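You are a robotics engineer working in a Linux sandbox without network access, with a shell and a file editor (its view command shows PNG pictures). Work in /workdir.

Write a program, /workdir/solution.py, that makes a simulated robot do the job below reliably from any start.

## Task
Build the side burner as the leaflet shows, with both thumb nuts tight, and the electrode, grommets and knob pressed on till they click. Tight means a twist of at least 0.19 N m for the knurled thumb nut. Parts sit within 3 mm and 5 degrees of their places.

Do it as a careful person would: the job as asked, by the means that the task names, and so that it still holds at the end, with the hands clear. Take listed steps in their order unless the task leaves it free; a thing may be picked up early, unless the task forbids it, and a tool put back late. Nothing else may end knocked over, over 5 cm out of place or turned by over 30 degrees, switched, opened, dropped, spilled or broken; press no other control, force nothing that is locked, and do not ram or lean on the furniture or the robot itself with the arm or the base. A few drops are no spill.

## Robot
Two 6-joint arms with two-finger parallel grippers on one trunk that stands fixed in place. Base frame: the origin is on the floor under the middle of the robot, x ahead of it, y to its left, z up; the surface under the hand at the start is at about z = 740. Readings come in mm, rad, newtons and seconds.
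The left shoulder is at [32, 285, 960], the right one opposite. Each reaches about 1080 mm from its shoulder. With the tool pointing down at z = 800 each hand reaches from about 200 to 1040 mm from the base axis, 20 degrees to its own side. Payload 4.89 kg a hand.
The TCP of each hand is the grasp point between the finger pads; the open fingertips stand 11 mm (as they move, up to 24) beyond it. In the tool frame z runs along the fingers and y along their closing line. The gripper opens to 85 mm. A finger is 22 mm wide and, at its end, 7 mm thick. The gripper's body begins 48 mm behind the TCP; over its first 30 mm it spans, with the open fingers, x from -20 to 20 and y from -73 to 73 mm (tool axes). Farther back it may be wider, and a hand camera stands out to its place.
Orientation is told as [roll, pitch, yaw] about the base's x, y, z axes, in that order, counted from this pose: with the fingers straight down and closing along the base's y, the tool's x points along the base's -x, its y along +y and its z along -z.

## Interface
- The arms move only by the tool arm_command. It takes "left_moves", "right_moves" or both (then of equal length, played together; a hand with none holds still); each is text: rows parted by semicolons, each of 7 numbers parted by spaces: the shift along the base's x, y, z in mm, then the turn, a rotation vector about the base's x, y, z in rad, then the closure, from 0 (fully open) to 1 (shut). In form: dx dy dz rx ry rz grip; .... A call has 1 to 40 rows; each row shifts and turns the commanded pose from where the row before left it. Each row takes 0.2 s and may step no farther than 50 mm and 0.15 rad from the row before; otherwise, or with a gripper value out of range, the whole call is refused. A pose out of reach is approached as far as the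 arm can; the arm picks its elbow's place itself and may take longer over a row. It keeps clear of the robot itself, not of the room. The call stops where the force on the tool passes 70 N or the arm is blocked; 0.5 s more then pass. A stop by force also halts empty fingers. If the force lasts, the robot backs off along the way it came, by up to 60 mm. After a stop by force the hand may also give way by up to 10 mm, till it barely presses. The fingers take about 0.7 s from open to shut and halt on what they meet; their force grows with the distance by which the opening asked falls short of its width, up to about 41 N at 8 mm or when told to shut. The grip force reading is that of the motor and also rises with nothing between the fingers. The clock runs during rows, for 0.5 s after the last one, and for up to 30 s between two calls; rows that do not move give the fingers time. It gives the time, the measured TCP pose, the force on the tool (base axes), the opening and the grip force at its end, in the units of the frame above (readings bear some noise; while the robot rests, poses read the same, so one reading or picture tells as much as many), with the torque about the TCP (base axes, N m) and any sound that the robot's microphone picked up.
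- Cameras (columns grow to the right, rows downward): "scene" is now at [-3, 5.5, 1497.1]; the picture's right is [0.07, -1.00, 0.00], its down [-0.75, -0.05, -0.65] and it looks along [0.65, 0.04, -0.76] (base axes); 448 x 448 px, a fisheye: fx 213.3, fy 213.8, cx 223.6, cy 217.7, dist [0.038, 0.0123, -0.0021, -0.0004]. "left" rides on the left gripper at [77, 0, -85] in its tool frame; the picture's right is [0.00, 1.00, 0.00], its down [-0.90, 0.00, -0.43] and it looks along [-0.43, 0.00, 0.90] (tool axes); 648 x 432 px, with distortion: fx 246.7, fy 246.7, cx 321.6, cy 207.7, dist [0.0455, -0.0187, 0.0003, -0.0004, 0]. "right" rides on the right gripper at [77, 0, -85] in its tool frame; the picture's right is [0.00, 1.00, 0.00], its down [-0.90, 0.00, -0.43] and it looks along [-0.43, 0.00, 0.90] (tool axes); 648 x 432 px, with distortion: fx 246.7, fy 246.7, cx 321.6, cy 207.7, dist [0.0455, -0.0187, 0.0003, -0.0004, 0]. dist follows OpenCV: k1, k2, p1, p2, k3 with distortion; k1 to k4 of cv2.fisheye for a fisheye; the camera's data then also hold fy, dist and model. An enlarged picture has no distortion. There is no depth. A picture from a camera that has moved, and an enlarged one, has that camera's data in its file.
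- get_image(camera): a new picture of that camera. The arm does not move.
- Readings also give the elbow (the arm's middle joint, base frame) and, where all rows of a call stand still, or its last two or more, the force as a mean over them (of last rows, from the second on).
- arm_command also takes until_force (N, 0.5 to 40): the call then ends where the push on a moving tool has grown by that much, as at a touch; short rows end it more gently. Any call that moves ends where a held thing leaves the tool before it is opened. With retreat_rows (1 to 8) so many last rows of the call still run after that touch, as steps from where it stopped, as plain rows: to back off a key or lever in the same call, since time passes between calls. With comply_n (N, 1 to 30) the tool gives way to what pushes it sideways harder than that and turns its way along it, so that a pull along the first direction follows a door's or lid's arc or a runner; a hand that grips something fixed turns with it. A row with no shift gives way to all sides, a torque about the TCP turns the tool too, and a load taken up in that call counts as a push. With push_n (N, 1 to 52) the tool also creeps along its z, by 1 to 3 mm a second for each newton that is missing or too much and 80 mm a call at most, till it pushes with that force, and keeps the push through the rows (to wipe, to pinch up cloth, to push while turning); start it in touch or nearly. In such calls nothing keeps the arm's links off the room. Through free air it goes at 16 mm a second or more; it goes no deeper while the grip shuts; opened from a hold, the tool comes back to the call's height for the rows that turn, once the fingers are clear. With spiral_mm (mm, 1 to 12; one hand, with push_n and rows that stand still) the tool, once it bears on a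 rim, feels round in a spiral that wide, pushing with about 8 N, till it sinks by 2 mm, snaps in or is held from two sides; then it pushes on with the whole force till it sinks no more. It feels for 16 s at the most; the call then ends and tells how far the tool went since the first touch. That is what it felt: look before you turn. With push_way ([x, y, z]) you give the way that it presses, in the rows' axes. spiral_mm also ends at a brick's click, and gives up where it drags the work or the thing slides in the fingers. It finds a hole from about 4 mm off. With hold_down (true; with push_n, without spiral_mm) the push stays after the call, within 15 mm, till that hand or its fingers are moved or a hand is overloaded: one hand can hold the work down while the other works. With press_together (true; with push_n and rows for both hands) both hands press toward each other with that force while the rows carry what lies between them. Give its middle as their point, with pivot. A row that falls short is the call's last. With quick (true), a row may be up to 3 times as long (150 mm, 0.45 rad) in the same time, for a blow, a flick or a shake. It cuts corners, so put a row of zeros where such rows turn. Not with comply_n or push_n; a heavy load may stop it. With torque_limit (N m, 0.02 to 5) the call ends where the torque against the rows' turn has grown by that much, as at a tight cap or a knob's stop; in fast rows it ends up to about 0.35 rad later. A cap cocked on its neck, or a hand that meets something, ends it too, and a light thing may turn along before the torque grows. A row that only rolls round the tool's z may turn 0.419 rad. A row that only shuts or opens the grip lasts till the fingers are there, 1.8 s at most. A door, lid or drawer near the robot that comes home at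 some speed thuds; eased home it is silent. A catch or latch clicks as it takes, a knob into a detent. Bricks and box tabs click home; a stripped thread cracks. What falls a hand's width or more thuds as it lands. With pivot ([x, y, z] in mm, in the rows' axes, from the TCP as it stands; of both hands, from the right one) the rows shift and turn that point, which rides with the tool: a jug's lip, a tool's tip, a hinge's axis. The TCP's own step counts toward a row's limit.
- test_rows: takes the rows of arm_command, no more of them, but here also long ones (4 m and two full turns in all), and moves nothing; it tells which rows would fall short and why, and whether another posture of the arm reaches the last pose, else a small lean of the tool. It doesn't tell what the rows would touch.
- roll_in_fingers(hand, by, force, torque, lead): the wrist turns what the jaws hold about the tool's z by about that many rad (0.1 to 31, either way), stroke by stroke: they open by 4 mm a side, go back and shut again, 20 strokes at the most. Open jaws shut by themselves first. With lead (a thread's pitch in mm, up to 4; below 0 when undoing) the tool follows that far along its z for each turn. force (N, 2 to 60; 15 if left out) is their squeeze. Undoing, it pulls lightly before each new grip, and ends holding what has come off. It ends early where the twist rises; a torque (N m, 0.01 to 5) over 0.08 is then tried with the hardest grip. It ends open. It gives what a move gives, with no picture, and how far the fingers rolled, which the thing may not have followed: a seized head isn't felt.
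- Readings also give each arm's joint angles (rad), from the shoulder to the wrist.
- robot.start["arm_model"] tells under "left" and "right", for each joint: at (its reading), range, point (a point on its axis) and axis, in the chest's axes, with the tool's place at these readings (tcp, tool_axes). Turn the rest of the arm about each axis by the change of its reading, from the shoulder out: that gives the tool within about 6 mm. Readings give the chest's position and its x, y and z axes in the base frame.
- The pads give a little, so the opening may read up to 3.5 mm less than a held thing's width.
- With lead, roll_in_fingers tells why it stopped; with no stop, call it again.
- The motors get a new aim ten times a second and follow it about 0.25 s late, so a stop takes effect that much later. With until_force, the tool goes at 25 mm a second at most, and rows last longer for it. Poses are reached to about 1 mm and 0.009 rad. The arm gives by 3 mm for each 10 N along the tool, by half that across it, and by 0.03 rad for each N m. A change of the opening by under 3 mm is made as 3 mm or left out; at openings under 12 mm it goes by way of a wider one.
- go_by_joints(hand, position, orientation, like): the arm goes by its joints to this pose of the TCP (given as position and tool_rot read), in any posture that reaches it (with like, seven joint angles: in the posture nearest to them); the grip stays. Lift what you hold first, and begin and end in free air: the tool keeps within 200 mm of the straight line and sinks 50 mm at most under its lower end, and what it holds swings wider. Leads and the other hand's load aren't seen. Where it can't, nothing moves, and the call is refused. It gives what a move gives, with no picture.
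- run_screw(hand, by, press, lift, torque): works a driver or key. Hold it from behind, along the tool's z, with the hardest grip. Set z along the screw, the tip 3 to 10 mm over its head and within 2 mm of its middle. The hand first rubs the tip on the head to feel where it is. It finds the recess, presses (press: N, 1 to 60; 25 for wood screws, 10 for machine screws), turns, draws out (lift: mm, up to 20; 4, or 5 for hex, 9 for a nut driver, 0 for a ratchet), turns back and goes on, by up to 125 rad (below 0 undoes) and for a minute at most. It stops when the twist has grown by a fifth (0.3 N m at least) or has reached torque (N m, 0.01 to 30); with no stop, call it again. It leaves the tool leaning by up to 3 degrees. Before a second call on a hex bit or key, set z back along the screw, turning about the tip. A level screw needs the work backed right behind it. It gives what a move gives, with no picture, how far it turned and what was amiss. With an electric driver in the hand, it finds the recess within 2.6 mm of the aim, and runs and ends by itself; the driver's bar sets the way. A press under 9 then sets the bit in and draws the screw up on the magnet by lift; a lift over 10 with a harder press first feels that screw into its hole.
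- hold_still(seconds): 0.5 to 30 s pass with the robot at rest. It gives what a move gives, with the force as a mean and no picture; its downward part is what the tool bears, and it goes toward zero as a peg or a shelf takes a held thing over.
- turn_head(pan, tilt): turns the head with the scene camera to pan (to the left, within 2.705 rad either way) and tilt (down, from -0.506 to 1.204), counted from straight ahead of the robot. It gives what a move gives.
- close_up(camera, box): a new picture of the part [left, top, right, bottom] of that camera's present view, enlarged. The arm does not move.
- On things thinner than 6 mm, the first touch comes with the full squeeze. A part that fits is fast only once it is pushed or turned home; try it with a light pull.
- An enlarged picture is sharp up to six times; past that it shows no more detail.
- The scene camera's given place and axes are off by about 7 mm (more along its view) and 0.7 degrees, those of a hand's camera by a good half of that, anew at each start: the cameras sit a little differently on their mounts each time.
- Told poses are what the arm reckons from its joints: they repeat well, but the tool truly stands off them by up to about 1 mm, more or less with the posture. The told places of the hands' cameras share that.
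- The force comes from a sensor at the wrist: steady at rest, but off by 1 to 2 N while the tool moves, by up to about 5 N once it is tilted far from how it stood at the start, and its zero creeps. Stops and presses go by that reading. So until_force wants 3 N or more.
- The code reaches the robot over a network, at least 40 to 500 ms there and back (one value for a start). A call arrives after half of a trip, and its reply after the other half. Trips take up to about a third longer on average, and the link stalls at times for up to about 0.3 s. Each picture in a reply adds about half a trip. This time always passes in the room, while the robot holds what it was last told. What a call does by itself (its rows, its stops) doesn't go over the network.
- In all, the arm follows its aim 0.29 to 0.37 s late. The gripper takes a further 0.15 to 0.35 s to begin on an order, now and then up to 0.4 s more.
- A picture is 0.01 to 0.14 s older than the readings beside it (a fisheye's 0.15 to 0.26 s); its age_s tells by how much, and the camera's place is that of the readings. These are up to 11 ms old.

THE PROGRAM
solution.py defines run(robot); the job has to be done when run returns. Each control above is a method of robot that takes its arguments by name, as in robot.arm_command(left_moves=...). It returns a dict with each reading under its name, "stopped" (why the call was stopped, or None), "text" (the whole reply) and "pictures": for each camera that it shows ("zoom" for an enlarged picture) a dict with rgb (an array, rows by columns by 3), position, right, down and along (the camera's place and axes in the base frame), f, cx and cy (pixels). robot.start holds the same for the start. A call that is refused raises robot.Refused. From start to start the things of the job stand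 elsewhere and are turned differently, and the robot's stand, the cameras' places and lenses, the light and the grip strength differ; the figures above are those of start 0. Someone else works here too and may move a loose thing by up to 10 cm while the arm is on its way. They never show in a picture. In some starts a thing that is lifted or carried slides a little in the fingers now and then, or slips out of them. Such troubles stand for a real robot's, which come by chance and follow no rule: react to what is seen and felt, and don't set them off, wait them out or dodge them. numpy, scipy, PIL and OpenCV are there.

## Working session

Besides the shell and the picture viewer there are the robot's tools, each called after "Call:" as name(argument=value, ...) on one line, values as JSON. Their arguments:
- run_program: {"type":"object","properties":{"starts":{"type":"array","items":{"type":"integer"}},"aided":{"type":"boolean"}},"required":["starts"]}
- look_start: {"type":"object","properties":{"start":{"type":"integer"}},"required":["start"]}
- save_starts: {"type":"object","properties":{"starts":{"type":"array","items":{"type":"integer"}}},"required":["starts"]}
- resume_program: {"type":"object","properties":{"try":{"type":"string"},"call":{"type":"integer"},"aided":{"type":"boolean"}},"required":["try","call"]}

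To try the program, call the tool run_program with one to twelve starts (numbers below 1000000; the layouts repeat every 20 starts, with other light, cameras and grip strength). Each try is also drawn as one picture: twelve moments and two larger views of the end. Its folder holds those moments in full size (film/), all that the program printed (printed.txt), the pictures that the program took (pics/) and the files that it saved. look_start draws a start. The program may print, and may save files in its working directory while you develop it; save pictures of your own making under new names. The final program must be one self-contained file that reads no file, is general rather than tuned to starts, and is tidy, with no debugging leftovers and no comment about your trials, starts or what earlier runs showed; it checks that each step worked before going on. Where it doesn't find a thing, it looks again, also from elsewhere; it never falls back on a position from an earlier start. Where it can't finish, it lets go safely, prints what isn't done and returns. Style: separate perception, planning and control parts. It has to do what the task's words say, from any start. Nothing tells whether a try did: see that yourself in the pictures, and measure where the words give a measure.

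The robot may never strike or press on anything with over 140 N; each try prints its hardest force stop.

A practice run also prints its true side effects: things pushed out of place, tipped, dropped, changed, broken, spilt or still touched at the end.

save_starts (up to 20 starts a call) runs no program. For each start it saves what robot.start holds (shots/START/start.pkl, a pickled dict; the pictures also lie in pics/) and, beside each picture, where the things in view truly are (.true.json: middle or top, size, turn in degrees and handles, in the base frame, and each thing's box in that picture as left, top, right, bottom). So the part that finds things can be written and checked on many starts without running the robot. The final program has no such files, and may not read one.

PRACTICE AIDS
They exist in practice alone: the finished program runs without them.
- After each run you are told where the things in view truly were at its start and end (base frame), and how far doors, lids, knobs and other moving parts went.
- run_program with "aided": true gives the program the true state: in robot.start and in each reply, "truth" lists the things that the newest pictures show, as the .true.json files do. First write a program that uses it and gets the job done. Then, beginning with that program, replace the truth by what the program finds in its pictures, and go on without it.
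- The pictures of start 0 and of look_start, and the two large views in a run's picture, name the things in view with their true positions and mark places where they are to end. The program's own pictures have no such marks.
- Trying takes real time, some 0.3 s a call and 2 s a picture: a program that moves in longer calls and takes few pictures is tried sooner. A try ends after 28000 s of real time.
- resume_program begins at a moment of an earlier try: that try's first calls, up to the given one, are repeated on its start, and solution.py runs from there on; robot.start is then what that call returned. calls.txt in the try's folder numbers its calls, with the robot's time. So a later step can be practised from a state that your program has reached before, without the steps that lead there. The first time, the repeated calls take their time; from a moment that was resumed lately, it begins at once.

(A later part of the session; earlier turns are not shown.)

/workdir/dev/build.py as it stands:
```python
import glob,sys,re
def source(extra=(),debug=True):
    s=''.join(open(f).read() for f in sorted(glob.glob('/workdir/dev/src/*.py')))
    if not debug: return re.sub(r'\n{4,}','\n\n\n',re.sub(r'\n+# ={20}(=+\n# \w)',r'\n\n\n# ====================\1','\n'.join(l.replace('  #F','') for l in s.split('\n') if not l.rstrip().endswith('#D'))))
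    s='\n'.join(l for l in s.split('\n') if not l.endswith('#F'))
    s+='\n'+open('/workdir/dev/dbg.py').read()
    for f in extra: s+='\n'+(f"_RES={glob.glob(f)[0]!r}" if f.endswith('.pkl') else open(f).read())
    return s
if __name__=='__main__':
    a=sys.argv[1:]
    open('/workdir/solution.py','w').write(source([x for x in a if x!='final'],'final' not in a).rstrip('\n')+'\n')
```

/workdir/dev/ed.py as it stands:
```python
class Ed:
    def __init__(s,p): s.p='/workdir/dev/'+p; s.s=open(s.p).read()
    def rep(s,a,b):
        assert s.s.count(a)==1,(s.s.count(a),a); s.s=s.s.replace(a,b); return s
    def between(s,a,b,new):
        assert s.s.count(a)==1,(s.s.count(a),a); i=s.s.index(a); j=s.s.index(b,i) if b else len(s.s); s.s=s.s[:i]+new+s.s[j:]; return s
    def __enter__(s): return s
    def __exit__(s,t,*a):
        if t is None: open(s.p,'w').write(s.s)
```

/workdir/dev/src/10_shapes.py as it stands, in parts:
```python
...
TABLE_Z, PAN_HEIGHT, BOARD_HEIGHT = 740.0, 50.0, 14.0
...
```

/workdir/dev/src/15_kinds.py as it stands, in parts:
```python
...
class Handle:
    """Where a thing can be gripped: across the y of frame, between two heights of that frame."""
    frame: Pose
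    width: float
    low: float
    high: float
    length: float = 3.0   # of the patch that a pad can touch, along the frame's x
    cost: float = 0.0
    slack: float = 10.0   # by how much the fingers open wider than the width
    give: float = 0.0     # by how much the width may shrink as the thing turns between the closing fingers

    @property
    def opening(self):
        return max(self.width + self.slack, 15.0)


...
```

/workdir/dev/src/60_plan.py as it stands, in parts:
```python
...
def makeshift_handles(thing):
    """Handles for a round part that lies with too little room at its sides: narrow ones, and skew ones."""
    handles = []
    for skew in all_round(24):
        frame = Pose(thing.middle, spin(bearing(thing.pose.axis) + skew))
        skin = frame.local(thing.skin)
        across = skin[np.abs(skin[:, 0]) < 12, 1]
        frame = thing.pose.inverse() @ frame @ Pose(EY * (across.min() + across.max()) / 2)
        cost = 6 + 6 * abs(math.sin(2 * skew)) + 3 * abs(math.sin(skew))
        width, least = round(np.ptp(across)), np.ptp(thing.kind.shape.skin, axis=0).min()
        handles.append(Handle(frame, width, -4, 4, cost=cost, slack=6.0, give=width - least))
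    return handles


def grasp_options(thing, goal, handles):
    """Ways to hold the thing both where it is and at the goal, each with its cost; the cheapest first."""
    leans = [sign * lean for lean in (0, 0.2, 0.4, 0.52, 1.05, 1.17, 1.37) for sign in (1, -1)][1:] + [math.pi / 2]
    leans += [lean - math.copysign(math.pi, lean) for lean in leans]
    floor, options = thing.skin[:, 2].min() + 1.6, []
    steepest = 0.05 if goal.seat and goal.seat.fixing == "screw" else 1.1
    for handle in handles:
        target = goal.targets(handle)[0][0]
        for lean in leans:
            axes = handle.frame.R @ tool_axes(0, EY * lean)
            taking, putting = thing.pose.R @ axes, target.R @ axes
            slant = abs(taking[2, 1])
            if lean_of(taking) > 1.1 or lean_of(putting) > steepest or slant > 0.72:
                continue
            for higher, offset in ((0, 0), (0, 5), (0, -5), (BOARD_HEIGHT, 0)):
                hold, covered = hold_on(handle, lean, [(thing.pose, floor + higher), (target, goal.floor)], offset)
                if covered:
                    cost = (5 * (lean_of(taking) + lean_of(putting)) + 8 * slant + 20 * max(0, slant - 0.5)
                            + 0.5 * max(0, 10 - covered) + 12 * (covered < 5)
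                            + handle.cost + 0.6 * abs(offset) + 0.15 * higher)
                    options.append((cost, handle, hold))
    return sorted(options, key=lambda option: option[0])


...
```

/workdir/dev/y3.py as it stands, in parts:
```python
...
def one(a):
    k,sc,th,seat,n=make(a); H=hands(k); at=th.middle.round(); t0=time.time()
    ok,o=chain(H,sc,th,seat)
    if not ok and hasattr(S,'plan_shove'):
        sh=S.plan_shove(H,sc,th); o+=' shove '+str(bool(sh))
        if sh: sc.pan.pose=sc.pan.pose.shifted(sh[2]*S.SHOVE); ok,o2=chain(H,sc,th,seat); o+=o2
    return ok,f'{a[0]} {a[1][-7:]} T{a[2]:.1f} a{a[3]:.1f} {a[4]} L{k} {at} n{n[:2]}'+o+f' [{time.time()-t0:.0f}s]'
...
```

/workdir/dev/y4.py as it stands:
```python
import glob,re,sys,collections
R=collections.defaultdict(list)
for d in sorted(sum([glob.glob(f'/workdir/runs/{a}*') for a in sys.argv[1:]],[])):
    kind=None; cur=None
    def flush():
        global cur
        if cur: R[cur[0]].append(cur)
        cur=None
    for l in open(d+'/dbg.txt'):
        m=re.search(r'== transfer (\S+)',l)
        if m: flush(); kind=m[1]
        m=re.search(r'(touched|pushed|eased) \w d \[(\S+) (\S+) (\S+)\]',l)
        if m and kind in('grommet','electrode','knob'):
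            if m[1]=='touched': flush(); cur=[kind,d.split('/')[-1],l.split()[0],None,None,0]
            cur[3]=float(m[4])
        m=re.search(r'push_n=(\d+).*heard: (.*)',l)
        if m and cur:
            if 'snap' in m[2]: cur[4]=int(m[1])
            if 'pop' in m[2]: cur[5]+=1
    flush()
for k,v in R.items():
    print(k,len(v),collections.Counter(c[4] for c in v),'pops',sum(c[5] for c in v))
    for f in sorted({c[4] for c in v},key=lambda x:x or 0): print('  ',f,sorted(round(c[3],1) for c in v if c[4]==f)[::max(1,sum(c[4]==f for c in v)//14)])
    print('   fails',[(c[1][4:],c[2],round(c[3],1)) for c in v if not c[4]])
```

```bash
cat /tmp/bash_jobs.1000/9083d0e56749/stdout /tmp/bash_jobs.1000/9083d0e56749/stderr
```

```text
False 1 ectrode T1.6 a0.0 pan L9 [ 441. -101.  746.] n[-1.  0.] NONE [54s]
False 2 ectrode T1.6 a0.0 board L16 [ 548. -261.  746.] n[0. 1.] <grommet>r2(0.0,0.0)->T0.0 63s NONE [119s]
False 3 ectrode T1.6 a0.0 pan L16 [499.  37. 746.] n[1. 0.] NONE [63s]
False 4 ectrode T1.6 a0.0 pan L14 [843.  53. 746.] n[-0. -1.] NONE [81s]
False 5 ectrode T1.6 a0.0 board L13 [ 720. -335.  746.] n[-0. -1.] <grommet>r9(0.4,0.4)->T0.0 84s <wind guard>r3(0.0,0.0)->T0.0 76s NONE [230s]
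False 6 ectrode T1.6 a0.3 pan L8 [663. 228. 746.] n[-1.  0.] NONE [76s]
False 10 ectrode T1.6 a0.8 pan L15 [879. -71. 746.] n[-0. -1.] NONE [86s]
False 15 grommet T0.0 a0.0 pan L18 [805.  -2. 750.] n[-1.  0.] NONE [74s]
False 27 grommet T1.6 a0.3 pan L0 [829. -32. 749.] n[-1.  0.] NONE [49s]
False 39 umb nut T3.1 a0.0 pan L19 [681. 175. 748.] n[-1.  0.] NONE [44s]
False 48 umb nut T1.6 a0.3 pan L2 [838.  63. 752.] n[0. 1.] NONE [56s]
70 81
```

```bash
cd /workdir/dev && cat > p1.py <<'EOF'
from ed import Ed
with Ed('src/15_kinds.py') as e:
    e.rep('''    give: float = 0.0     # by how much the width may shrink as the thing turns between the closing fingers
''','''    give: float = 0.0     # by how much the width may shrink as the thing turns between the closing fingers
    offsets: tuple = (0, 5, -5)   # how far to the side of the patch a pad's middle may be
''')
with Ed('src/60_plan.py') as e:
    e.rep('for higher, offset in ((0, 0), (0, 5), (0, -5), (BOARD_HEIGHT, 0)):','for higher, offset in [*((0, offset) for offset in handle.offsets), (BOARD_HEIGHT, 0)]:')
    e.rep('''        handles.append(Handle(frame, width, -4, 4, cost=cost, slack=6.0, give=width - least))
''','''        handles.append(Handle(frame, width, -4, 4, cost=cost, slack=6.0, give=width - least,
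                              offsets=(0, 5, -5, 7.5, -7.5)))
''')
EOF
python p1.py; sed -i 's/sh\[2\]\*S.SHOVE/unit(sh[2])*S.SHOVE/' y3.py; timeout 570 python y3.py 0 1 2 5 6 15 27
```

```text
True 1 ectrode T1.6 a0.0 pan L9 [ 441. -101.  746.] n[-1.  0.] NONE shove True r22(0.0,0.0)M->T1.6 48s r21(0.5,1.1) [107s]
True 2 ectrode T1.6 a0.0 board L16 [ 548. -261.  746.] n[0. 1.] r25(0.0,0.0)M->T1.6 52s l14(0.0,0.0)->T1.6 l12(1.1,0.5) [60s]
True 5 ectrode T1.6 a0.0 board L13 [ 720. -335.  746.] n[-0. -1.] r25(0.0,0.0)M->T1.6 56s r14(0.5,1.1) [57s]
True 6 ectrode T1.6 a0.3 pan L8 [663. 228. 746.] n[-1.  0.] NONE shove True l16(0.2,0.2)M->T1.6 43s l15(0.5,1.1) [112s]
True 15 grommet T0.0 a0.0 pan L18 [805.  -2. 750.] n[-1.  0.] NONE shove True r9(0.0,0.0) [55s]
True 27 grommet T1.6 a0.3 pan L0 [829. -32. 749.] n[-1.  0.] NONE shove True r21(0.3,0.0)->T1.6 8s l16(1.1,0.5)->T0.0 l5(0.0,0.0) [60s]
6 6
```

```bash
cd /workdir/dev && python build.py /workdir/runs/027_start703/state_281.pkl
```

```text
(no output)
```

Call:
resume_program(try="027_start703", call=281, aided=true)

```text
start 703: the program ran to its end; ended at 1817 s after 297 calls; force stops 0; side effects: none; picture: runs/029_start703/film.png
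truly, at the start (base frame, mm): side burner pan middle [656.0, 95.0, 773.0], turned -104.0 degrees; burner base middle [616.0, 382.0, 751.0], turned -81.0 degrees; brass flame ring middle [507.0, 394.0, 749.0], turned 49.0 degrees; burner cap middle [529.0, 533.0, 747.0], turned 77.0 degrees; pan support middle [815.0, 457.0, 767.0], turned -67.0 degrees; wind guard middle [791.0, -147.0, 767.0], turned -87.0 degrees; wind guard middle [910.0, -337.0, 767.0], turned -33.0 degrees; red grommet middle [542.0, -384.0, 749.0], turned 38.0 degrees; red grommet middle [589.0, -400.0, 749.0], turned -138.0 degrees; red grommet middle [758.0, -298.0, 749.0], turned -170.0 degrees; red grommet middle [714.0, -399.0, 749.0], turned 112.0 degrees; white electrode middle [749.0, -248.0, 746.0], turned 117.0 degrees; small black knob middle [564.0, -265.0, 753.0], turned -46.0 degrees; knurled thumb nut middle [924.0, -159.0, 747.0], turned -3.0 degrees; knurled thumb nut middle [798.0, -319.0, 747.0], turned 171.0 degrees; small parts board middle [659.0, -211.0, 753.0], turned -90.0 degrees
truly, at the end (base frame, mm): side burner pan middle [657.0, 110.0, 773.0], turned -102.0 degrees; burner base middle [674.0, 96.0, 801.0], turned -102.0 degrees; brass flame ring middle [675.0, 96.0, 815.0], turned 19.0 degrees; burner cap middle [675.0, 96.0, 825.0], turned 34.0 degrees; pan support middle [675.0, 96.0, 822.0], turned -102.0 degrees; wind guard middle [735.0, 147.0, 817.0], turned -102.0 degrees; wind guard middle [708.0, 25.0, 817.0], turned 168.0 degrees; red grommet middle [592.0, 43.0, 793.0], turned 77.0 degrees; red grommet middle [728.0, 13.0, 793.0], turned -155.0 degrees; red grommet middle [758.0, 150.0, 793.0], turned 101.0 degrees; white electrode middle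 [632.0, 106.0, 801.0], turned -25.0 degrees; small black knob middle [545.0, 48.0, 806.0], turned -102.0 degrees; knurled thumb nut middle [662.0, 36.0, 801.0], turned 92.0 degrees; knurled thumb nut middle [688.0, 157.0, 801.0], turned 179.0 degrees; gas valve middle [666.0, -714.0, 793.0], turned -94.0 degrees; gas valve middle [666.0, -778.0, 793.0], turned -90.0 degrees
The burner is built.
```

```bash
cd /workdir/dev && W=175 ./rg 029_start703 281 470 'TROUBLE|studied|transfer|INJECT|touched|built|STEP|heard|pushed|spiral|eased|held [lr]|gripped| pan|until' | cut -c1-175 | head -60; python y4.py 029
```

```text
c285 v2 studied r electrode [679.2 -63.4 746] moved [-0.2 0.2 0] tilt 90 yaw -14.1 s 1.1 TRUE [0.8 -0.6 0.0] 90 -104 (738 755)
c292 v2 TROUBLE no electrode is to be seen within reach
c329 v20 studied r electrode [679.4 -63.6 746] moved [0.1 -0.2 0] tilt 90 yaw -14.1 s 1.2 TRUE [0.6 -0.4 0.0] 90 -104 (738 755)
c334 v22 studied l electrode [680.7 -64.8 746] moved [1.3 -1.1 0] tilt 90 yaw -14.3 s 1.1 TRUE [-0.7 0.8 0.0] 90 -104 (738 755)
c334 v22 == transfer electrode left cost 17.5 grasp [680.7 -64.8 765.2] (-1.8 [0 0 0]) put [420 140 765.2] (-0.7 [0 0 0]) table
c338 v23 gripped l d [0.5 -0.0 -0.1] r [-0 -0.0 0.0] F [-0.2 -0.8 0.4] w 40 g [28.2]
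c341 v24 held l electrode [420.3 139.9 771.3] moved [0.2 -0.2 0.1] tilt 90.2 yaw -170.9 s 1 TRUE [-1.3 1.1 0.7] 87 -40 (762 782)
c342 v24    ~ arm_ until_force=5 stopped in row 10 (left hand): FORCE
c348 v26 studied l electrode [422.7 138.8 746] moved [1.9 -1.3 -0.1] tilt 90 yaw 45.5 s 1.1 TRUE [-0.7 0.2 0.0] 90 -44 (739 753)
c348 v26 == transfer electrode left cost 14.8 grasp [433.6 150 768.7] (0.7 [-0.4 0.4 0]) put [609.2 110.8 816.5] (-0.2 [-0.2 -1 0]) seat
c352 v27 gripped l d [-0.2 -0.5 -0.5] r [0.0 -0.0 0.0] F [0.6 -1.3 0.7] w 11.5 g [27.6]
c355 v28 held l electrode [630 105.5 831.4] moved [-0.1 -0.2 0.4] tilt 0.1 yaw -12.1 s 1 TRUE [-1 0.5 -0.4] 1 -26 (811 851)
c357 v30     pan [1.1 -1.1 0] 0.0 0.4 [0.5 -0.0 0] 0.4
c358 v30    ~ arm_ until_force=5 stopped in row 15 (left hand): FORCE
c358 v30 touched l d [-0.0 -0.3 1.8] r [0.0 -0.0 0.0] F [1.8 1.2 1.5] w 11.5 g [28.1]
c360 v30    ~ arm_ push_n=18 heard: snap
c365 v31 built l electrode [633 104.9 800.8] moved [0 0 0] tilt 0 yaw -12.1 s 1 TRUE [-1 1.1 0.2] 0 -25 (781 821)
c370 v33 studied r grommet [757.7 -297.4 749.5] moved [0.2 0.0 0] tilt 0 yaw 0 s 1.2 TRUE [0.3 -0.6 -0.5] 0 -170 (740 759)
c370 v33 == transfer grommet right cost 5.0 grasp [757.7 -297.4 775.8] (0.2 [0 0 0]) put [729.8 12.5 818.6] (0.5 [0 0 0]) seat
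c374 v34 gripped r d [0.2 0.0 -0.3] r [-0.0 -0.0 0.0] F [-0.3 1.4 1.4] w 14.4 g [12.6]
c377 v35 held r grommet [729.9 12.9 820.6] moved [0.2 0.3 -0.2] tilt 0.3 yaw 18.1 s 1 TRUE [0.1 -0.9 0.4] 0 -152 (812 831)
c379 v37     pan [-2.2 2 0] -0 0.5 [0.3 -0.6 0] 0.6
c380 v37    ~ arm_ until_force=5 stopped in row 14 (right hand): FORCE
c380 v37 touched r d [-0.0 0.0 1] r [-0.0 -0.0 0.0] F [-0.3 1.1 2.2] w 18 g [18.5]
c383 v37    ~ arm_ push_n=23 heard: snap
c388 v38 built r grommet [727.9 13.8 792.3] moved [0 0 0] tilt 0 yaw 17.9 s 1 TRUE [0.0 -0.8 0.7] 0 -155 (783 802)
c392 v40 studied r grommet [541.8 -383.7 749.5] moved [-0.0 -0.0 0] tilt 0 yaw 0 s 1.3 TRUE [0.2 -0.3 -0.5] 0 38 (740 759)
c392 v40 == transfer grommet right cost 4.2 grasp [541.8 -383.7 775.8] (0 [0 0 0]) put [591 43.3 818.6] (0.8 [0 0 0]) seat
c396 v41 gripped r d [0.2 -0.2 0.1] r [-0.0 -0.0 -0.0] F [-0.6 1.7 1.3] w 14.4 g [13]
c399 v42 held r grommet [590.3 43.2 821.4] moved [0.1 -0.0 -0.4] tilt 0.6 yaw 47.7 s 1 TRUE [-0.3 -1.2 0.6] 0 84 (812 831)
c401 v44     pan [0.2 0.2 0] 0.0 0.7 [-0.2 -0.0 0] 0.7
c402 v44    ~ arm_ until_force=5 stopped in row 14 (right hand): FORCE
c402 v44 touched r d [0.4 0.0 1.1] r [-0.0 -0.0 -0.0] F [-0.9 1.5 1.6] w 17.6 g [19.1]
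c405 v44    ~ arm_ push_n=23 heard: snap
c410 v45 built r grommet [591.1 43.4 792.3] moved [0 0 0] tilt 0 yaw 47.9 s 1 TRUE [0.9 -0.4 0.7] 0 77 (783 802)
c414 v47 studied r grommet [713.4 -398.3 749.5] moved [-0.1 -0.2 0] tilt 0 yaw 0 s 1.3 TRUE [0.6 -0.7 -0.5] 0 112 (740 759)
c414 v47 == transfer grommet right cost 7.1 grasp [713.4 -398.3 775.8] (0 [0 0 0]) put [757.4 150.9 818.6] (-0.2 [0 0 0]) seat
c418 v48 gripped r d [0.0 -0.1 -0.0] r [-0.0 0 -0.0] F [-1.3 0.9 1.3] w 13.7 g [11.2]
c421 v49 held r grommet [756.6 151.4 821.2] moved [-0.2 0.2 0.2] tilt 0.2 yaw -11.9 s 1 TRUE [0.4 -0.4 -0.2] 1 101 (812 831)
c423 v51     pan [-0.9 -0.3 0] 0.0 0.5 [0.9 -0.2 0] 0.8
c424 v51    ~ arm_ until_force=5 stopped in row 15 (right hand): FORCE
c424 v51 touched r d [0.2 0.0 1.4] r [0.0 -0.0 -0] F [-0.5 0.7 2.1] w 16.3 g [17.5]
c427 v51    ~ arm_ push_n=23 heard: snap
c432 v52 built r grommet [757.1 150.8 792.3] moved [0 0 0] tilt 0 yaw -11.8 s 1 TRUE [0.9 -0.8 0.7] 0 101 (783 802)
c436 v54 studied r grommet [588.2 -399.7 749.5] moved [0.0 -0.1 0] tilt 0 yaw 0 s 1.2 TRUE [0.8 -0.3 -0.5] 0 -138 (740 759)
c436 v54 == transfer grommet right cost 4.6 grasp [588.2 -399.7 775.8] (0 [0 0 0]) put [620.1 179.5 818.6] (0.8 [0 0 0]) seat
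c440 v55 gripped r d [0.6 0.3 0.5] r [0.0 0.0 -0.0] F [-0.8 1.3 1] w 14.4 g [12.7]
c443 v56 held r grommet [620.9 179.9 821.3] moved [-0.2 -0.5 -0.8] tilt 0.3 yaw 48.3 s 1 TRUE [0.0 0.0 -0.3] 0 -90 (812 831)
c445 v58     pan [0.0 0.0 0] -0.0 0.4 [-0.0 0.0 0] 0.5
c446 v58    ~ arm_ until_force=5 stopped in row 13 (right hand): FORCE
c446 v58 touched r d [0.7 -0.0 1.3] r [-0.0 -0.0 0.0] F [-0.8 1.7 1.6] w 18 g [18.8]
c449 v58    ~ arm_ push_n=23 heard: snap
c454 v59 built r grommet [620.5 179.9 792.3] moved [0 0 0] tilt 0 yaw 47.8 s 1 TRUE [0.5 0.0 0.7] 0 -93 (783 802)
c459 v61 studied l flame ring [507.6 393.4 749] moved [-0.0 -0.2 0] tilt 0 yaw 0 s 0.8 TRUE [-0.6 0.6 0] 0 49 (740 758)
c459 v61 == transfer flame ring left cost 2.8 grasp [504.1 393.4 767.2] (0 [0 0 0]) put [671.1 98.3 833.1] (-0.4 [0 0 0]) seat
c463 v62 gripped l d [0.2 -0.2 0.2] r [0.0 -0.0 0] F [1.2 -1 1.5] w 56.9 g [27.9]
c466 v63 held l flame ring [673.4 96.3 843.2] moved [-0.3 0.2 0.1] tilt 0.3 yaw -27.1 s 1 TRUE [-1.4 0.7 -0.2] 0 22 (834 852)
c468 v65     pan [1.7 -1.1 0] -0.0 0.5 [-0.2 -0.0 0] 0.5
c469 v65    ~ arm_ until_force=5 stopped in row 12 (left hand): FORCE
c469 v65 touched l d [-0.2 0.2 3.6] r [-0.0 0.0 0.0] F [0.4 -0.4 -1.1] w 56.9 g [27.7]
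electrode 1 Counter({18: 1}) pops 0
   18 [1.8]
   fails []
grommet 4 Counter({23: 4}) pops 0
   23 [1.0, 1.1, 1.3, 1.4]
   fails []
knob 1 Counter({23: 1}) pops 0
   23 [1.5]
   fails []
```

```bash
cd /workdir/dev && rm -rf src_bak5 && cp -r src src_bak5 && python build.py inj.py
```

```text
(no output)
```

Call:
run_program(starts=[804,805,806,808,809,811,813,818], aided=true)

```text
start 804: the program ran to its end; ended at 1557 s after 526 calls; force stops 0; side effects: none; picture: runs/030_start804/film.png
truly, at the start (base frame, mm): side burner pan middle [728.0, 28.0, 773.0], turned -91.0 degrees; burner base middle [494.0, 339.0, 751.0], turned 59.0 degrees; brass flame ring middle [692.0, 513.0, 749.0], turned -89.0 degrees; burner cap middle [879.0, 441.0, 747.0], turned 115.0 degrees; pan support middle [685.0, 289.0, 767.0], turned -93.0 degrees; wind guard middle [789.0, -198.0, 767.0], turned -172.0 degrees; wind guard middle [820.0, -354.0, 767.0], turned -179.0 degrees; red grommet middle [518.0, -267.0, 749.0], turned 146.0 degrees; red grommet middle [500.0, 45.0, 749.0], turned -113.0 degrees; red grommet middle [992.0, -270.0, 749.0], turned 150.0 degrees; red grommet middle [936.0, -283.0, 749.0], turned -87.0 degrees; white electrode middle [729.0, -312.0, 746.0], turned -114.0 degrees; small black knob middle [620.0, -373.0, 767.0], turned 149.0 degrees; knurled thumb nut middle [900.0, -222.0, 747.0], turned 108.0 degrees; knurled thumb nut middle [537.0, -10.0, 747.0], turned -145.0 degrees; small parts board middle [637.0, -257.0, 753.0], turned -92.0 degrees
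truly, at the end (base frame, mm): side burner pan middle [728.0, 28.0, 773.0], turned -91.0 degrees; burner base middle [748.0, 18.0, 801.0], turned 89.0 degrees; brass flame ring middle [748.0, 18.0, 815.0], turned -136.0 degrees; burner cap middle [748.0, 18.0, 825.0], turned 83.0 degrees; pan support middle [748.0, 19.0, 822.0], turned -91.0 degrees; wind guard middle [795.0, -45.0, 817.0], turned 179.0 degrees; wind guard middle [797.0, 80.0, 817.0], turned -91.0 degrees; red grommet middle [677.0, -51.0, 793.0], turned -121.0 degrees; red grommet middle [679.0, 89.0, 793.0], turned -110.0 degrees; red grommet middle [819.0, 87.0, 793.0], turned 119.0 degrees; red grommet middle [817.0, -53.0, 793.0], turned -111.0 degrees; white electrode middle [704.0, 19.0, 801.0], turned 166.0 degrees; small black knob middle [630.0, -55.0, 806.0], turned -91.0 degrees; knurled thumb nut middle [749.0, 80.0, 801.0], turned 109.0 degrees; knurled thumb nut middle [747.0, -44.0, 801.0], turned -176.0 degrees; gas valve middle [666.0, -764.0, 793.0], turned -94.0 degrees
The burner is built.

start 805: the program ran to its end; ended at 2576 s after 990 calls; force stops 0; side effects: none; picture: runs/030_start805/film.png
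truly, at the start (base frame, mm): side burner pan middle [787.0, 50.0, 773.0], turned -86.0 degrees; burner base middle [589.0, 530.0, 751.0], turned 126.0 degrees; brass flame ring middle [541.0, 134.0, 749.0], turned 22.0 degrees; burner cap middle [572.0, 381.0, 747.0], turned 136.0 degrees; pan support middle [782.0, 329.0, 767.0], turned -90.0 degrees; wind guard middle [850.0, -195.0, 767.0], turned -90.0 degrees; wind guard middle [856.0, -321.0, 767.0], turned -98.0 degrees; red grommet middle [632.0, -429.0, 749.0], turned 12.0 degrees; red grommet middle [782.0, -245.0, 749.0], turned -92.0 degrees; red grommet middle [512.0, -9.0, 749.0], turned 16.0 degrees; red grommet middle [987.0, -344.0, 749.0], turned 117.0 degrees; white electrode middle [777.0, -431.0, 746.0], turned 73.0 degrees; small black knob middle [960.0, -266.0, 753.0], turned 95.0 degrees; knurled thumb nut middle [960.0, -202.0, 747.0], turned 168.0 degrees; knurled thumb nut middle [634.0, -255.0, 747.0], turned -28.0 degrees; small parts board middle [709.0, -261.0, 753.0], turned -90.0 degrees
truly, at the end (base frame, mm): side burner pan middle [786.0, 50.0, 773.0], turned -86.0 degrees; burner base middle [807.0, 42.0, 801.0], turned 94.0 degrees; brass flame ring middle [808.0, 42.0, 815.0], turned -69.0 degrees; burner cap middle [807.0, 42.0, 825.0], turned 110.0 degrees; pan support middle [807.0, 43.0, 822.0], turned -86.0 degrees; wind guard middle [860.0, -16.0, 817.0], turned -176.0 degrees; wind guard middle [849.0, 109.0, 817.0], turned -85.0 degrees; red grommet middle [743.0, -33.0, 793.0], turned 12.0 degrees; white electrode middle [763.0, 39.0, 801.0], turned -151.0 degrees; small black knob middle [696.0, -41.0, 806.0], turned -85.0 degrees; knurled thumb nut middle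 [802.0, 104.0, 801.0], turned -175.0 degrees; knurled thumb nut middle [812.0, -19.0, 801.0], turned -9.0 degrees; gas valve middle [716.0, -764.0, 793.0], turned -94.0 degrees
The burner is built.

start 806: the program ran to its end; ended at 2040 s after 652 calls; force stops 0; side effects: none; picture: runs/030_start806/film.png
truly, at the start (base frame, mm): side burner pan middle [645.0, -51.0, 773.0], turned 86.0 degrees; burner base middle [410.0, 161.0, 751.0], turned 7.0 degrees; brass flame ring middle [571.0, 337.0, 749.0], turned 100.0 degrees; burner cap middle [636.0, 450.0, 747.0], turned -85.0 degrees; pan support middle [681.0, 209.0, 767.0], turned -90.0 degrees; wind guard middle [731.0, -286.0, 767.0], turned -10.0 degrees; wind guard middle [717.0, -418.0, 767.0], turned -85.0 degrees; red grommet middle [635.0, -417.0, 749.0], turned 164.0 degrees; red grommet middle [691.0, -535.0, 749.0], turned -113.0 degrees; red grommet middle [832.0, -463.0, 749.0], turned -130.0 degrees; red grommet middle [469.0, -118.0, 749.0], turned -51.0 degrees; white electrode middle [378.0, -335.0, 746.0], turned -97.0 degrees; small black knob middle [436.0, -353.0, 753.0], turned -140.0 degrees; knurled thumb nut middle [443.0, -410.0, 747.0], turned -3.0 degrees; knurled thumb nut middle [444.0, -186.0, 747.0], turned -167.0 degrees; small parts board middle [559.0, -361.0, 753.0], turned -90.0 degrees
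truly, at the end (base frame, mm): side burner pan middle [644.0, -51.0, 773.0], turned 86.0 degrees; burner base middle [625.0, -40.0, 801.0], turned 86.0 degrees; brass flame ring middle [625.0, -40.0, 815.0], turned 80.0 degrees; burner cap middle [625.0, -40.0, 825.0], turned -119.0 degrees; pan support middle [626.0, -40.0, 822.0], turned -94.0 degrees; wind guard middle [573.0, -99.0, 817.0], turned 86.0 degrees; wind guard middle [582.0, 26.0, 817.0], turned -4.0 degrees; red grommet middle [690.0, -115.0, 793.0], turned -176.0 degrees; red grommet middle [700.0, 25.0, 793.0], turned -27.0 degrees; white electrode middle [669.0, -43.0, 801.0], turned -32.0 degrees; small black knob middle [747.0, 27.0, 806.0], turned 87.0 degrees; knurled thumb nut middle [629.0, 22.0, 801.0], turned 14.0 degrees; knurled thumb nut middle [621.0, -102.0, 801.0], turned -175.0 degrees; small parts board middle [559.0, -361.0, 753.0], turned -90.0 degrees; red tape gun middle [523.0, 790.0, 769.0], turned 10.0 degrees; gas valve middle [566.0, -864.0, 793.0], turned -94.0 degrees
The burner is built.

start 808: the program ran to its end; ended at 1930 s after 678 calls; force stops 0; side effects: none; picture: runs/030_start808/film.png
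truly, at the start (base frame, mm): side burner pan middle [696.0, 98.0, 773.0], turned -90.0 degrees; burner base middle [476.0, 146.0, 751.0], turned -114.0 degrees; brass flame ring middle [517.0, 534.0, 749.0], turned -109.0 degrees; burner cap middle [588.0, 387.0, 747.0], turned -14.0 degrees; pan support middle [739.0, 380.0, 767.0], turned -104.0 degrees; wind guard middle [762.0, -142.0, 767.0], turned -93.0 degrees; wind guard middle [944.0, -335.0, 767.0], turned -3.0 degrees; red grommet middle [700.0, -323.0, 749.0], turned 75.0 degrees; red grommet middle [535.0, -40.0, 749.0], turned -26.0 degrees; red grommet middle [847.0, -325.0, 749.0], turned -149.0 degrees; red grommet middle [523.0, -305.0, 749.0], turned -63.0 degrees; white electrode middle [797.0, -219.0, 746.0], turned 180.0 degrees; small black knob middle [515.0, -214.0, 753.0], turned 157.0 degrees; knurled thumb nut middle [560.0, -358.0, 747.0], turned 2.0 degrees; knurled thumb nut middle [737.0, -256.0, 747.0], turned 130.0 degrees; small parts board middle [609.0, -211.0, 753.0], turned -90.0 degrees
truly, at the end (base frame, mm): side burner pan middle [695.0, 98.0, 773.0], turned -90.0 degrees; burner base middle [715.0, 89.0, 801.0], turned -90.0 degrees; burner cap middle [715.0, 89.0, 825.0], turned -110.0 degrees; pan support middle [715.0, 89.0, 822.0], turned -180.0 degrees; wind guard middle [763.0, 26.0, 817.0], turned 180.0 degrees; wind guard middle [762.0, 152.0, 817.0], turned -89.0 degrees; red grommet middle [785.0, 159.0, 793.0], turned 12.0 degrees; red grommet middle [645.0, 19.0, 793.0], turned -10.0 degrees; small black knob middle [598.0, 13.0, 806.0], turned -90.0 degrees; knurled thumb nut middle [715.0, 151.0, 801.0], turned -59.0 degrees; knurled thumb nut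 middle [715.0, 27.0, 801.0], turned 127.0 degrees; gas valve middle [616.0, -714.0, 793.0], turned -94.0 degrees; gas valve middle [616.0, -778.0, 793.0], turned -90.0 degrees; gas valve middle [616.0, -842.0, 793.0], turned -86.0 degrees; valve board middle [654.0, -778.0, 753.0], turned -90.0 degrees
The burner is built.

start 809: the program ran to its end; ended at 2140 s after 695 calls; force stops 0; side effects: none; picture: runs/030_start809/film.png
truly, at the start (base frame, mm): side burner pan middle [570.0, -13.0, 773.0], turned -2.0 degrees; burner base middle [676.0, 228.0, 751.0], turned 0.0 degrees; brass flame ring middle [522.0, 297.0, 749.0], turned -128.0 degrees; burner cap middle [445.0, 190.0, 747.0], turned -122.0 degrees; pan support middle [738.0, 381.0, 767.0], turned -77.0 degrees; wind guard middle [749.0, -293.0, 767.0], turned -85.0 degrees; wind guard middle [749.0, -449.0, 767.0], turned -11.0 degrees; red grommet middle [501.0, -396.0, 749.0], turned 43.0 degrees; red grommet middle [405.0, -203.0, 749.0], turned 13.0 degrees; red grommet middle [838.0, -362.0, 749.0], turned 65.0 degrees; red grommet middle [509.0, -300.0, 749.0], turned 17.0 degrees; white electrode middle [726.0, -197.0, 746.0], turned -169.0 degrees; small black knob middle [587.0, -193.0, 753.0], turned -179.0 degrees; knurled thumb nut middle [653.0, -214.0, 752.0], turned 13.0 degrees; knurled thumb nut middle [603.0, -517.0, 747.0], turned 38.0 degrees; small parts board middle [609.0, -361.0, 753.0], turned -90.0 degrees
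truly, at the end (base frame, mm): side burner pan middle [570.0, -13.0, 773.0], turned -2.0 degrees; burner base middle [580.0, 7.0, 801.0], turned -2.0 degrees; brass flame ring middle [580.0, 7.0, 815.0], turned -144.0 degrees; burner cap middle [579.0, 7.0, 825.0], turned -123.0 degrees; pan support middle [580.0, 7.0, 821.0], turned -92.0 degrees; wind guard middle [643.0, 53.0, 817.0], turned -92.0 degrees; wind guard middle [518.0, 57.0, 817.0], turned -2.0 degrees; red grommet middle [512.0, 79.0, 793.0], turned 85.0 degrees; red grommet middle [508.0, -61.0, 793.0], turned -158.0 degrees; red grommet middle [648.0, -65.0, 793.0], turned 38.0 degrees; white electrode middle [578.0, -37.0, 801.0], turned -122.0 degrees; small black knob middle [651.0, -112.0, 806.0], turned -1.0 degrees; knurled thumb nut middle [642.0, 5.0, 801.0], turned -169.0 degrees; knurled thumb nut middle [518.0, 9.0, 801.0], turned 111.0 degrees; small parts board middle [609.0, -362.0, 753.0], turned -90.0 degrees; red tape gun middle [573.0, 790.0, 769.0], turned 10.0 degrees
The burner is built.

start 811: the program ran to its end; ended at 2822 s after 900 calls; force stops 0; side effects: none; picture: runs/030_start811/film.png
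truly, at the start (base frame, mm): side burner pan middle [690.0, 38.0, 773.0], turned -91.0 degrees; burner base middle [572.0, 271.0, 751.0], turned -48.0 degrees; brass flame ring middle [566.0, 404.0, 749.0], turned -71.0 degrees; burner cap middle [716.0, 522.0, 747.0], turned 141.0 degrees; pan support middle [747.0, 361.0, 767.0], turned 178.0 degrees; wind guard middle [467.0, 130.0, 767.0], turned 179.0 degrees; wind guard middle [920.0, -314.0, 767.0], turned 1.0 degrees; red grommet middle [478.0, -312.0, 749.0], turned 125.0 degrees; red grommet middle [805.0, -296.0, 749.0], turned 93.0 degrees; red grommet middle [847.0, -223.0, 749.0], turned 139.0 degrees; red grommet middle [482.0, -379.0, 749.0], turned 94.0 degrees; white electrode middle [682.0, -452.0, 746.0], turned 154.0 degrees; small black knob middle [539.0, -274.0, 761.0], turned -178.0 degrees; knurled thumb nut middle [773.0, -338.0, 747.0], turned -27.0 degrees; knurled thumb nut middle [538.0, -139.0, 747.0], turned 28.0 degrees; small parts board middle [609.0, -261.0, 753.0], turned -90.0 degrees
truly, at the end (base frame, mm): side burner pan middle [691.0, 38.0, 773.0], turned -91.0 degrees; burner base middle [711.0, 28.0, 801.0], turned -91.0 degrees; brass flame ring middle [711.0, 29.0, 815.0], turned -103.0 degrees; burner cap middle [711.0, 28.0, 825.0], turned -109.0 degrees; pan support middle [711.0, 28.0, 822.0], turned 179.0 degrees; wind guard middle [759.0, 90.0, 817.0], turned -91.0 degrees; wind guard middle [757.0, -36.0, 817.0], turned 180.0 degrees; red grommet middle [639.0, -41.0, 793.0], turned -11.0 degrees; white electrode middle [666.0, 29.0, 801.0], turned 126.0 degrees; small black knob middle [592.0, -45.0, 806.0], turned -91.0 degrees; knurled thumb nut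 middle [710.0, -34.0, 801.0], turned 36.0 degrees; gas valve middle [616.0, -764.0, 793.0], turned -94.0 degrees; gas valve middle [616.0, -828.0, 793.0], turned -90.0 degrees; small parts board middle [609.0, -261.0, 753.0], turned -90.0 degrees
The burner is built.

start 813: the program ran to its end; ended at 1602 s after 543 calls; force stops 0; side effects: none; picture: runs/030_start813/film.png
truly, at the start (base frame, mm): side burner pan middle [642.0, -108.0, 773.0], turned -2.0 degrees; burner base middle [476.0, 118.0, 751.0], turned -24.0 degrees; brass flame ring middle [574.0, 275.0, 749.0], turned 17.0 degrees; burner cap middle [868.0, 331.0, 747.0], turned -145.0 degrees; pan support middle [723.0, 134.0, 767.0], turned -100.0 degrees; wind guard middle [811.0, -332.0, 767.0], turned -86.0 degrees; wind guard middle [870.0, -501.0, 767.0], turned -163.0 degrees; red grommet middle [719.0, -270.0, 749.0], turned 86.0 degrees; red grommet middle [480.0, -328.0, 749.0], turned 178.0 degrees; red grommet middle [620.0, -618.0, 749.0], turned 97.0 degrees; red grommet middle [573.0, -384.0, 749.0], turned 1.0 degrees; white electrode middle [778.0, -612.0, 746.0], turned 71.0 degrees; small black knob middle [595.0, -549.0, 761.0], turned 159.0 degrees; knurled thumb nut middle [656.0, -522.0, 761.0], turned 108.0 degrees; knurled thumb nut middle [725.0, -333.0, 752.0], turned 159.0 degrees; small parts board middle [659.0, -411.0, 753.0], turned -90.0 degrees
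truly, at the end (base frame, mm): side burner pan middle [643.0, -108.0, 773.0], turned -2.0 degrees; burner base middle [654.0, -89.0, 801.0], turned -2.0 degrees; brass flame ring middle [653.0, -89.0, 815.0], turned -15.0 degrees; burner cap middle [653.0, -89.0, 825.0], turned 167.0 degrees; pan support middle [653.0, -89.0, 821.0], turned -92.0 degrees; wind guard middle [718.0, -43.0, 817.0], turned -92.0 degrees; wind guard middle [592.0, -39.0, 817.0], turned -2.0 degrees; red grommet middle [586.0, -16.0, 793.0], turned -101.0 degrees; red grommet middle [580.0, -156.0, 793.0], turned -175.0 degrees; red grommet middle [725.0, -22.0, 793.0], turned 95.0 degrees; red grommet middle [720.0, -161.0, 793.0], turned 29.0 degrees; white electrode middle [651.0, -133.0, 801.0], turned -129.0 degrees; small black knob middle [723.0, -209.0, 806.0], turned -3.0 degrees; knurled thumb nut middle [715.0, -91.0, 801.0], turned 124.0 degrees; knurled thumb nut middle [591.0, -86.0, 801.0], turned 122.0 degrees; small parts board middle [659.0, -411.0, 753.0], turned -90.0 degrees
The burner is built.

start 818: the program ran to its end; ended at 4351 s after 1283 calls; force stops 0; side effects: none; picture: runs/030_start818/film.png
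truly, at the start (base frame, mm): side burner pan middle [677.0, -46.0, 773.0], turned -179.0 degrees; burner base middle [537.0, 249.0, 751.0], turned 174.0 degrees; brass flame ring middle [479.0, 132.0, 749.0], turned -21.0 degrees; burner cap middle [554.0, 351.0, 747.0], turned 145.0 degrees; pan support middle [763.0, 231.0, 767.0], turned 88.0 degrees; wind guard middle [750.0, -295.0, 767.0], turned -90.0 degrees; wind guard middle [750.0, -435.0, 767.0], turned -90.0 degrees; red grommet middle [462.0, -214.0, 749.0], turned 170.0 degrees; red grommet middle [518.0, -542.0, 749.0], turned 104.0 degrees; red grommet middle [523.0, -418.0, 749.0], turned -94.0 degrees; red grommet middle [873.0, -340.0, 749.0], turned 105.0 degrees; white electrode middle [811.0, -217.0, 746.0], turned 161.0 degrees; small black knob middle [600.0, -312.0, 767.0], turned -4.0 degrees; knurled thumb nut middle [565.0, -549.0, 747.0], turned 77.0 degrees; knurled thumb nut middle [831.0, -480.0, 747.0], turned -140.0 degrees; small parts board middle [605.0, -352.0, 753.0], turned -98.0 degrees
truly, at the end (base frame, mm): side burner pan middle [677.0, -46.0, 773.0], turned -179.0 degrees; burner base middle [669.0, -67.0, 801.0], turned -178.0 degrees; brass flame ring middle [669.0, -67.0, 815.0], turned -34.0 degrees; burner cap middle [669.0, -67.0, 825.0], turned 109.0 degrees; pan support middle [669.0, -67.0, 822.0], turned 91.0 degrees; wind guard middle [798.0, -269.0, 791.0], turned -15.0 degrees; wind guard middle [733.0, -112.0, 817.0], turned -179.0 degrees; red grommet middle [600.0, -138.0, 793.0], turned 141.0 degrees; red grommet middle [597.0, 2.0, 793.0], turned -118.0 degrees; white electrode middle [667.0, -22.0, 801.0], turned 68.0 degrees; small black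 knob middle [600.0, -312.0, 767.0], turned -4.0 degrees; knurled thumb nut middle [606.0, -68.0, 801.0], turned 95.0 degrees; knurled thumb nut middle [730.0, -65.0, 801.0], turned -138.0 degrees; small parts board middle [605.0, -352.0, 753.0], turned -98.0 degrees; red tape gun middle [573.0, 790.0, 769.0], turned 10.0 degrees
Giving up, as the wind guard can't be built in.
Not done: wind guard, knob
```

```bash
cd /workdir/dev; for s in 804 805 806 808 809 811 813 818; do ./ck 030_start$s; done; python y4.py 030; grep -n 'INJECT wind' /workdir/runs/030_start818/dbg.txt | cut -c1-100; W=175 ./rg 030_start818 560 900 'TROUBLE|studied|transfer|INJECT|LOST|built' | cut -c1-175 | head -50
```

```text
804 snap 6 pop 0 tight 2 ptr 0.2  ins:  1.0>p1.0 | c176 DROPPED;c254 DROPPED;c403 DROPPED; real 2058
805 snap 6 pop 0 tight 2 ptr -0.2  ins:  8.6>p8.6>e8.4 8.2>p1.9 6.7>p2.0 1.2>p1.0 4.7>p2.1 1.3>p1.3 13.0>p2.0 | c83 DROPPED;c209 DROPPED;c323 DROPPED;c444 DROPPED;c557 DROPPED;c613 SLIP;c667 SLIP;c720 SLIP;c774 SLIP;c919 DROPPED; real 3302
806 snap 6 pop 0 tight 2 ptr 1.0  ins:  | c83 DROPPED;c201 DROPPED;c299 DROPPED;c381 DROPPED;c583 DROPPED; real 2536
808 snap 6 pop 0 tight 2 ptr -0.8  ins:  6.9>p0.7 5.4>p-1.0 | c232 DROPPED;c287 SLIP;c405 DROPPED;c535 DROPPED;c609 DROPPED; real 2504
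809 snap 6 pop 0 tight 2 ptr 0.2  ins:  4.8>p0.3 | c83 DROPPED;c249 DROPPED;c359 DROPPED;c536 DROPPED;c609 DROPPED; real 2840
811 snap 6 pop 0 tight 2 ptr 0.4  ins:  8.2>p11.0>e-0.2 1.2>p1.2 12.2>p1.9 | c83 DROPPED;c158 DROPPED;c234 DROPPED;c313 DROPPED;c505 SLIP;c613 DROPPED;c687 DROPPED;c761 DROPPED;c835 SLIP; real 3499
813 snap 6 pop 0 tight 2 ptr -0.9  ins:  8.6>p1.6 3.6>p3.0 | c85 thumb nut isn't where it was seen;c191 DROPPED;c278 DROPPED; real 2312
818 snap 5 pop 0 tight 2 ptr  ins:  1.1>p1.1 10.4>p10.4>e2.6 1.4>p1.6 1.6>p2.0 5.9>p5.4>e0.4 6.2>p1.5 | c192 DROPPED;c271 DROPPED;c378 DROPPED;c503 a push fit has come loose;c635 DROPPED;c714 wind guard has moved;c728 wind guard has moved;c740 no wind guard is to be seen within reach;c782 no wind guard is to be seen within reach;c836 wind guard isn't where it was seen;c898 no wind guard is to be seen within reach;c940 no wind guard is to be seen within reach;c978 no wind guard is to be seen within reach;c1016 no wind guard is to be seen within reach;c1054 no wind guard is to be seen within reach;c1092 no wind guard is to be seen within reach;c1130 no wind guard is to be seen within reach;c1168 no wind guard is to be seen within reach;c1206 no wind guard is to be seen within reach;c1244 no wind guard is to be seen within reach;c1282 no wind guard is to be seen within reach; real 5519
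electrode 8 Counter({18: 4, 12: 3, 10: 1}) pops 0
   10 [-0.2]
   12 [1.3, 1.3, 1.6]
   18 [0.7, 1.6, 1.9, 2.6]
   fails []
grommet 32 Counter({23: 28, 28: 4}) pops 0
   23 [0.2, 0.3, 0.5, 0.7, 1.1, 1.2, 1.3, 1.4, 1.4, 1.5, 1.7, 1.8, 1.9, 2.0]
   28 [0.9, 1.0, 1.0, 2.4]
   fails []
knob 7 Counter({23: 6, 18: 1}) pops 0
   18 [1.8]
   23 [1.4, 1.6, 1.6, 1.7, 1.9, 2.0]
   fails []
335:c635 v221 t2041 INJECT wind guard at [727.0 -152.5 896.9]
c564 v201 built r grommet [742.3 -134.5 792.4] moved [0 0 0] tilt 0 yaw -13.6 s 1 TRUE [-2.3 0.5 0.6] 0 136 (783 802)
c568 v203 studied r grommet [596 2.4 792.3] moved [-3 0.3 -0.0] tilt 0 yaw 0 s 1.3 TRUE [1 -0.4 0.7] 0 -126 (783 802)
c573 v205 studied l grommet [598.1 2.5 793.2] moved [2.1 0.0 0.9] tilt 0 yaw 0 s 1.2 TRUE [-1.1 -0.5 -0.2] 0 -126 (783 802)
c573 v205 == transfer grommet left cost 4.6 grasp [598.1 2.5 819.5] (-0.7 [0 0 -0]) put [599 2.2 818.7] (-0.7 [0 0 0]) seat
c587 v207 built l grommet [599 2.2 792.4] moved [0 0 0] tilt 0 yaw 1.4 s 1 TRUE [-2 -0.2 0.6] 0 -118 (783 802)
c591 v209 studied l grommet [737.9 6.1 793.8] moved [-1.1 0.6 1.4] tilt 0 yaw 0 s 1.3 TRUE [-1.9 -0.1 -0.8] 0 144 (783 802)
c591 v209 == transfer grommet left cost 5.2 grasp [737.9 6.1 820.1] (-0.5 [0 0 -0]) put [738.9 5.5 818.7] (-0.5 [0 0 0]) seat
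c605 v211 built l grommet [738.9 5.5 792.4] moved [0 0 0] tilt 0 yaw 1.4 s 1 TRUE [-2.9 -0.5 0.6] 0 139 (783 802)
c609 v213 studied l pan support [766.4 231.2 767.5] moved [1.8 -0.7 -5.1] tilt 0 yaw 87.2 s 1.0 TRUE [-2.4 -0.2 -0.5] 0 87 (740 795)
c609 v213 == transfer pan support left cost 3.7 grasp [744.9 254.8 807.9] (-0.8 [0 0 0]) put [647.5 -44.1 862.3] (-0.7 [0 0 0]) seat
c624 v218 built l pan support [670.8 -66 821.9] moved [0 0 0] tilt 0 yaw 91.4 s 1 TRUE [-1.8 -1 0.0] 0 91 (794 849)
c629 v220 studied r wind guard [748.4 -295.5 767.5] moved [-1.1 0.0 0] tilt 0 yaw 179.9 s 1.2 TRUE [1.6 0.5 -0.5] 0 -90 (740 795)
c629 v220 == transfer wind guard right cost 4.3 grasp [770.5 -245.4 796.7] (-0.0 [0 0 0]) put [784.4 -132.4 846.6] (-1.5 [0 0 0]) seat
c635 v221 INJECT wind guard at [727 -152.5 896.9]
c635 v221 TROUBLE DROPPED
c675 v239 studied r wind guard [655.3 -110.6 869.9] moved [8.6 -22.1 1.7] tilt 87 yaw 1.4 s 0.4 TRUE [142.7 -158.4 -78.9] 90 -15 (740 841)
c681 v242 LOST wind guard survey 221 239 242 truth (798 -269 791) 90 -15 (740 841) found False
c685 v244 studied r wind guard [644.6 -92.2 873.9] moved [-10.7 18.4 4] tilt 61.3 yaw 0.1 s 0.4 TRUE [153.4 -176.8 -82.9] 90 -15 (740 841)
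c690 v246 studied l wind guard [621.1 -123.4 787] moved [-23.5 -31.2 -87] tilt 49.2 yaw -19.7 s 0.6 TRUE [176.9 -145.6 4] 90 -15 (740 841)
c695 v248 studied r wind guard [748.4 -435.4 767.5] moved [0.4 0.6 0] tilt 0 yaw 179.9 s 1.5 TRUE [1.6 0.4 -0.5] 0 -90 (740 795)
c695 v248 == transfer wind guard right cost 4.3 grasp [770.6 -385.3 796.7] (-0.0 [0 0 0]) put [784.4 -132.4 846.6] (-1.5 [0 0 0]) seat
c708 v253 built r wind guard [731.1 -111.4 817.4] moved [0 0 0] tilt 0 yaw 91.5 s 1 TRUE [1.9 -0.6 -0.4] 0 -179 (790 845)
c712 v255 studied r wind guard [647.2 -113.9 869.5] moved [26.1 9.5 82.6] tilt 91.7 yaw 1.9 s 0.5 TRUE [85.8 1.9 -52.5] 0 -179 (790 845)
c712 v255 == transfer wind guard right cost 17.8 grasp [598.1 -140.2 888.5] (-1.5 [1.1 0.0 -0]) put [488.2 186.9 791.5] (0.5 [0.3 -0.5 0]) table
c714 v256 TROUBLE the wind guard has moved
c718 v258 studied wind guard NONE at [647.2 -113.9 869.5] TRUE ((733 -112 817) 0 -179) yaw 1.9
c722 v260 studied r wind guard [644.4 -90 869.6] moved [-2.9 23.9 0.0] tilt 55.9 yaw 0.3 s 0.2 TRUE [88.6 -22 -52.6] 0 -179 (790 845)
c726 v262 studied r wind guard [654.5 -110.9 870.5] moved [10.1 -20.9 1] tilt 87.3 yaw 1.3 s 0.5 TRUE [78.5 -1.1 -53.5] 0 -179 (790 845)
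c726 v262 == transfer wind guard right cost 17.6 grasp [604.8 -135.2 890.7] (1.5 [1 0.0 -0]) put [426.9 231.8 791.5] (2.0 [-0.5 -0.3 0]) table
c728 v263 TROUBLE the wind guard has moved
c732 v265 studied wind guard NONE at [654.5 -110.9 870.5] TRUE ((733 -112 817) 0 -179) yaw 1.3
c736 v267 studied r wind guard [654.4 -111 869.5] moved [-0.1 -0.1 -1] tilt 87.8 yaw 1.4 s 0.2 TRUE [78.6 -1 -52.5] 0 -179 (790 845)
c740 v269 studied r wind guard [645 -89.3 816.8] moved [-9.4 21.8 -52.7] tilt 4.2 yaw 0.1 s 0.3 TRUE [88 -22.7 0.2] 0 -179 (790 845)
c740 v269 TROUBLE no wind guard is to be seen within reach
c778 v287 studied wind guard NONE at [607.4 -114.7 817.4] TRUE ((733 -112 817) 0 -179) yaw 1.4
c782 v289 studied wind guard NONE at [607.4 -114.7 817.4] TRUE ((733 -112 817) 0 -179) yaw 1.4
c782 v289 TROUBLE no wind guard is to be seen within reach
c820 v307 studied wind guard NONE at [607.4 -114.7 817.4] TRUE ((733 -112 817) 0 -179) yaw 1.4
c824 v309 studied r wind guard [589.7 -127.2 767.5] moved [-17.7 -12.5 -49.9] tilt 0 yaw 1.3 s 0.3 TRUE [143.3 15.2 49.5] 0 -179 (790 845)
c828 v311 studied r wind guard [569.4 -132.6 838.6] moved [-20.3 -5.4 71.1] tilt 92.8 yaw 91.4 s 0.6 TRUE [163.6 20.6 -21.6] 0 -179 (790 845)
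c832 v313 studied wind guard NONE at [569.4 -132.6 838.6] TRUE ((733 -112 817) 0 -179) yaw 91.4
c836 v315 studied wind guard NONE at [569.4 -132.6 838.6] TRUE ((733 -112 817) 0 -179) yaw 91.4
c836 v315 TROUBLE the wind guard isn't where it was seen
c873 v333 studied wind guard NONE at [856.2 -77 810.3] TRUE ((733 -112 817) 0 -179) yaw 135.8
c877 v335 studied wind guard NONE at [856.2 -77 810.3] TRUE ((733 -112 817) 0 -179) yaw 135.8
c881 v337 studied wind guard NONE at [659.4 -50.5 855.3] TRUE ((733 -112 817) 0 -179) yaw -79.4
c885 v339 studied l wind guard [648.2 -28.4 886.4] moved [-11.2 22.1 31] tilt 94.1 yaw -3.6 s 0.2 TRUE [84.8 -83.6 -69.4] 0 -179 (790 845)
c889 v341 studied wind guard NONE at [648.2 -28.4 886.4] TRUE ((733 -112 817) 0 -179) yaw -3.6
c894 v343 studied wind guard NONE at [607.4 -114.7 817.4] TRUE ((733 -112 817) 0 -179) yaw 1.4
c898 v345 studied wind guard NONE at [607.4 -114.7 817.4] TRUE ((733 -112 817) 0 -179) yaw 1.4
```

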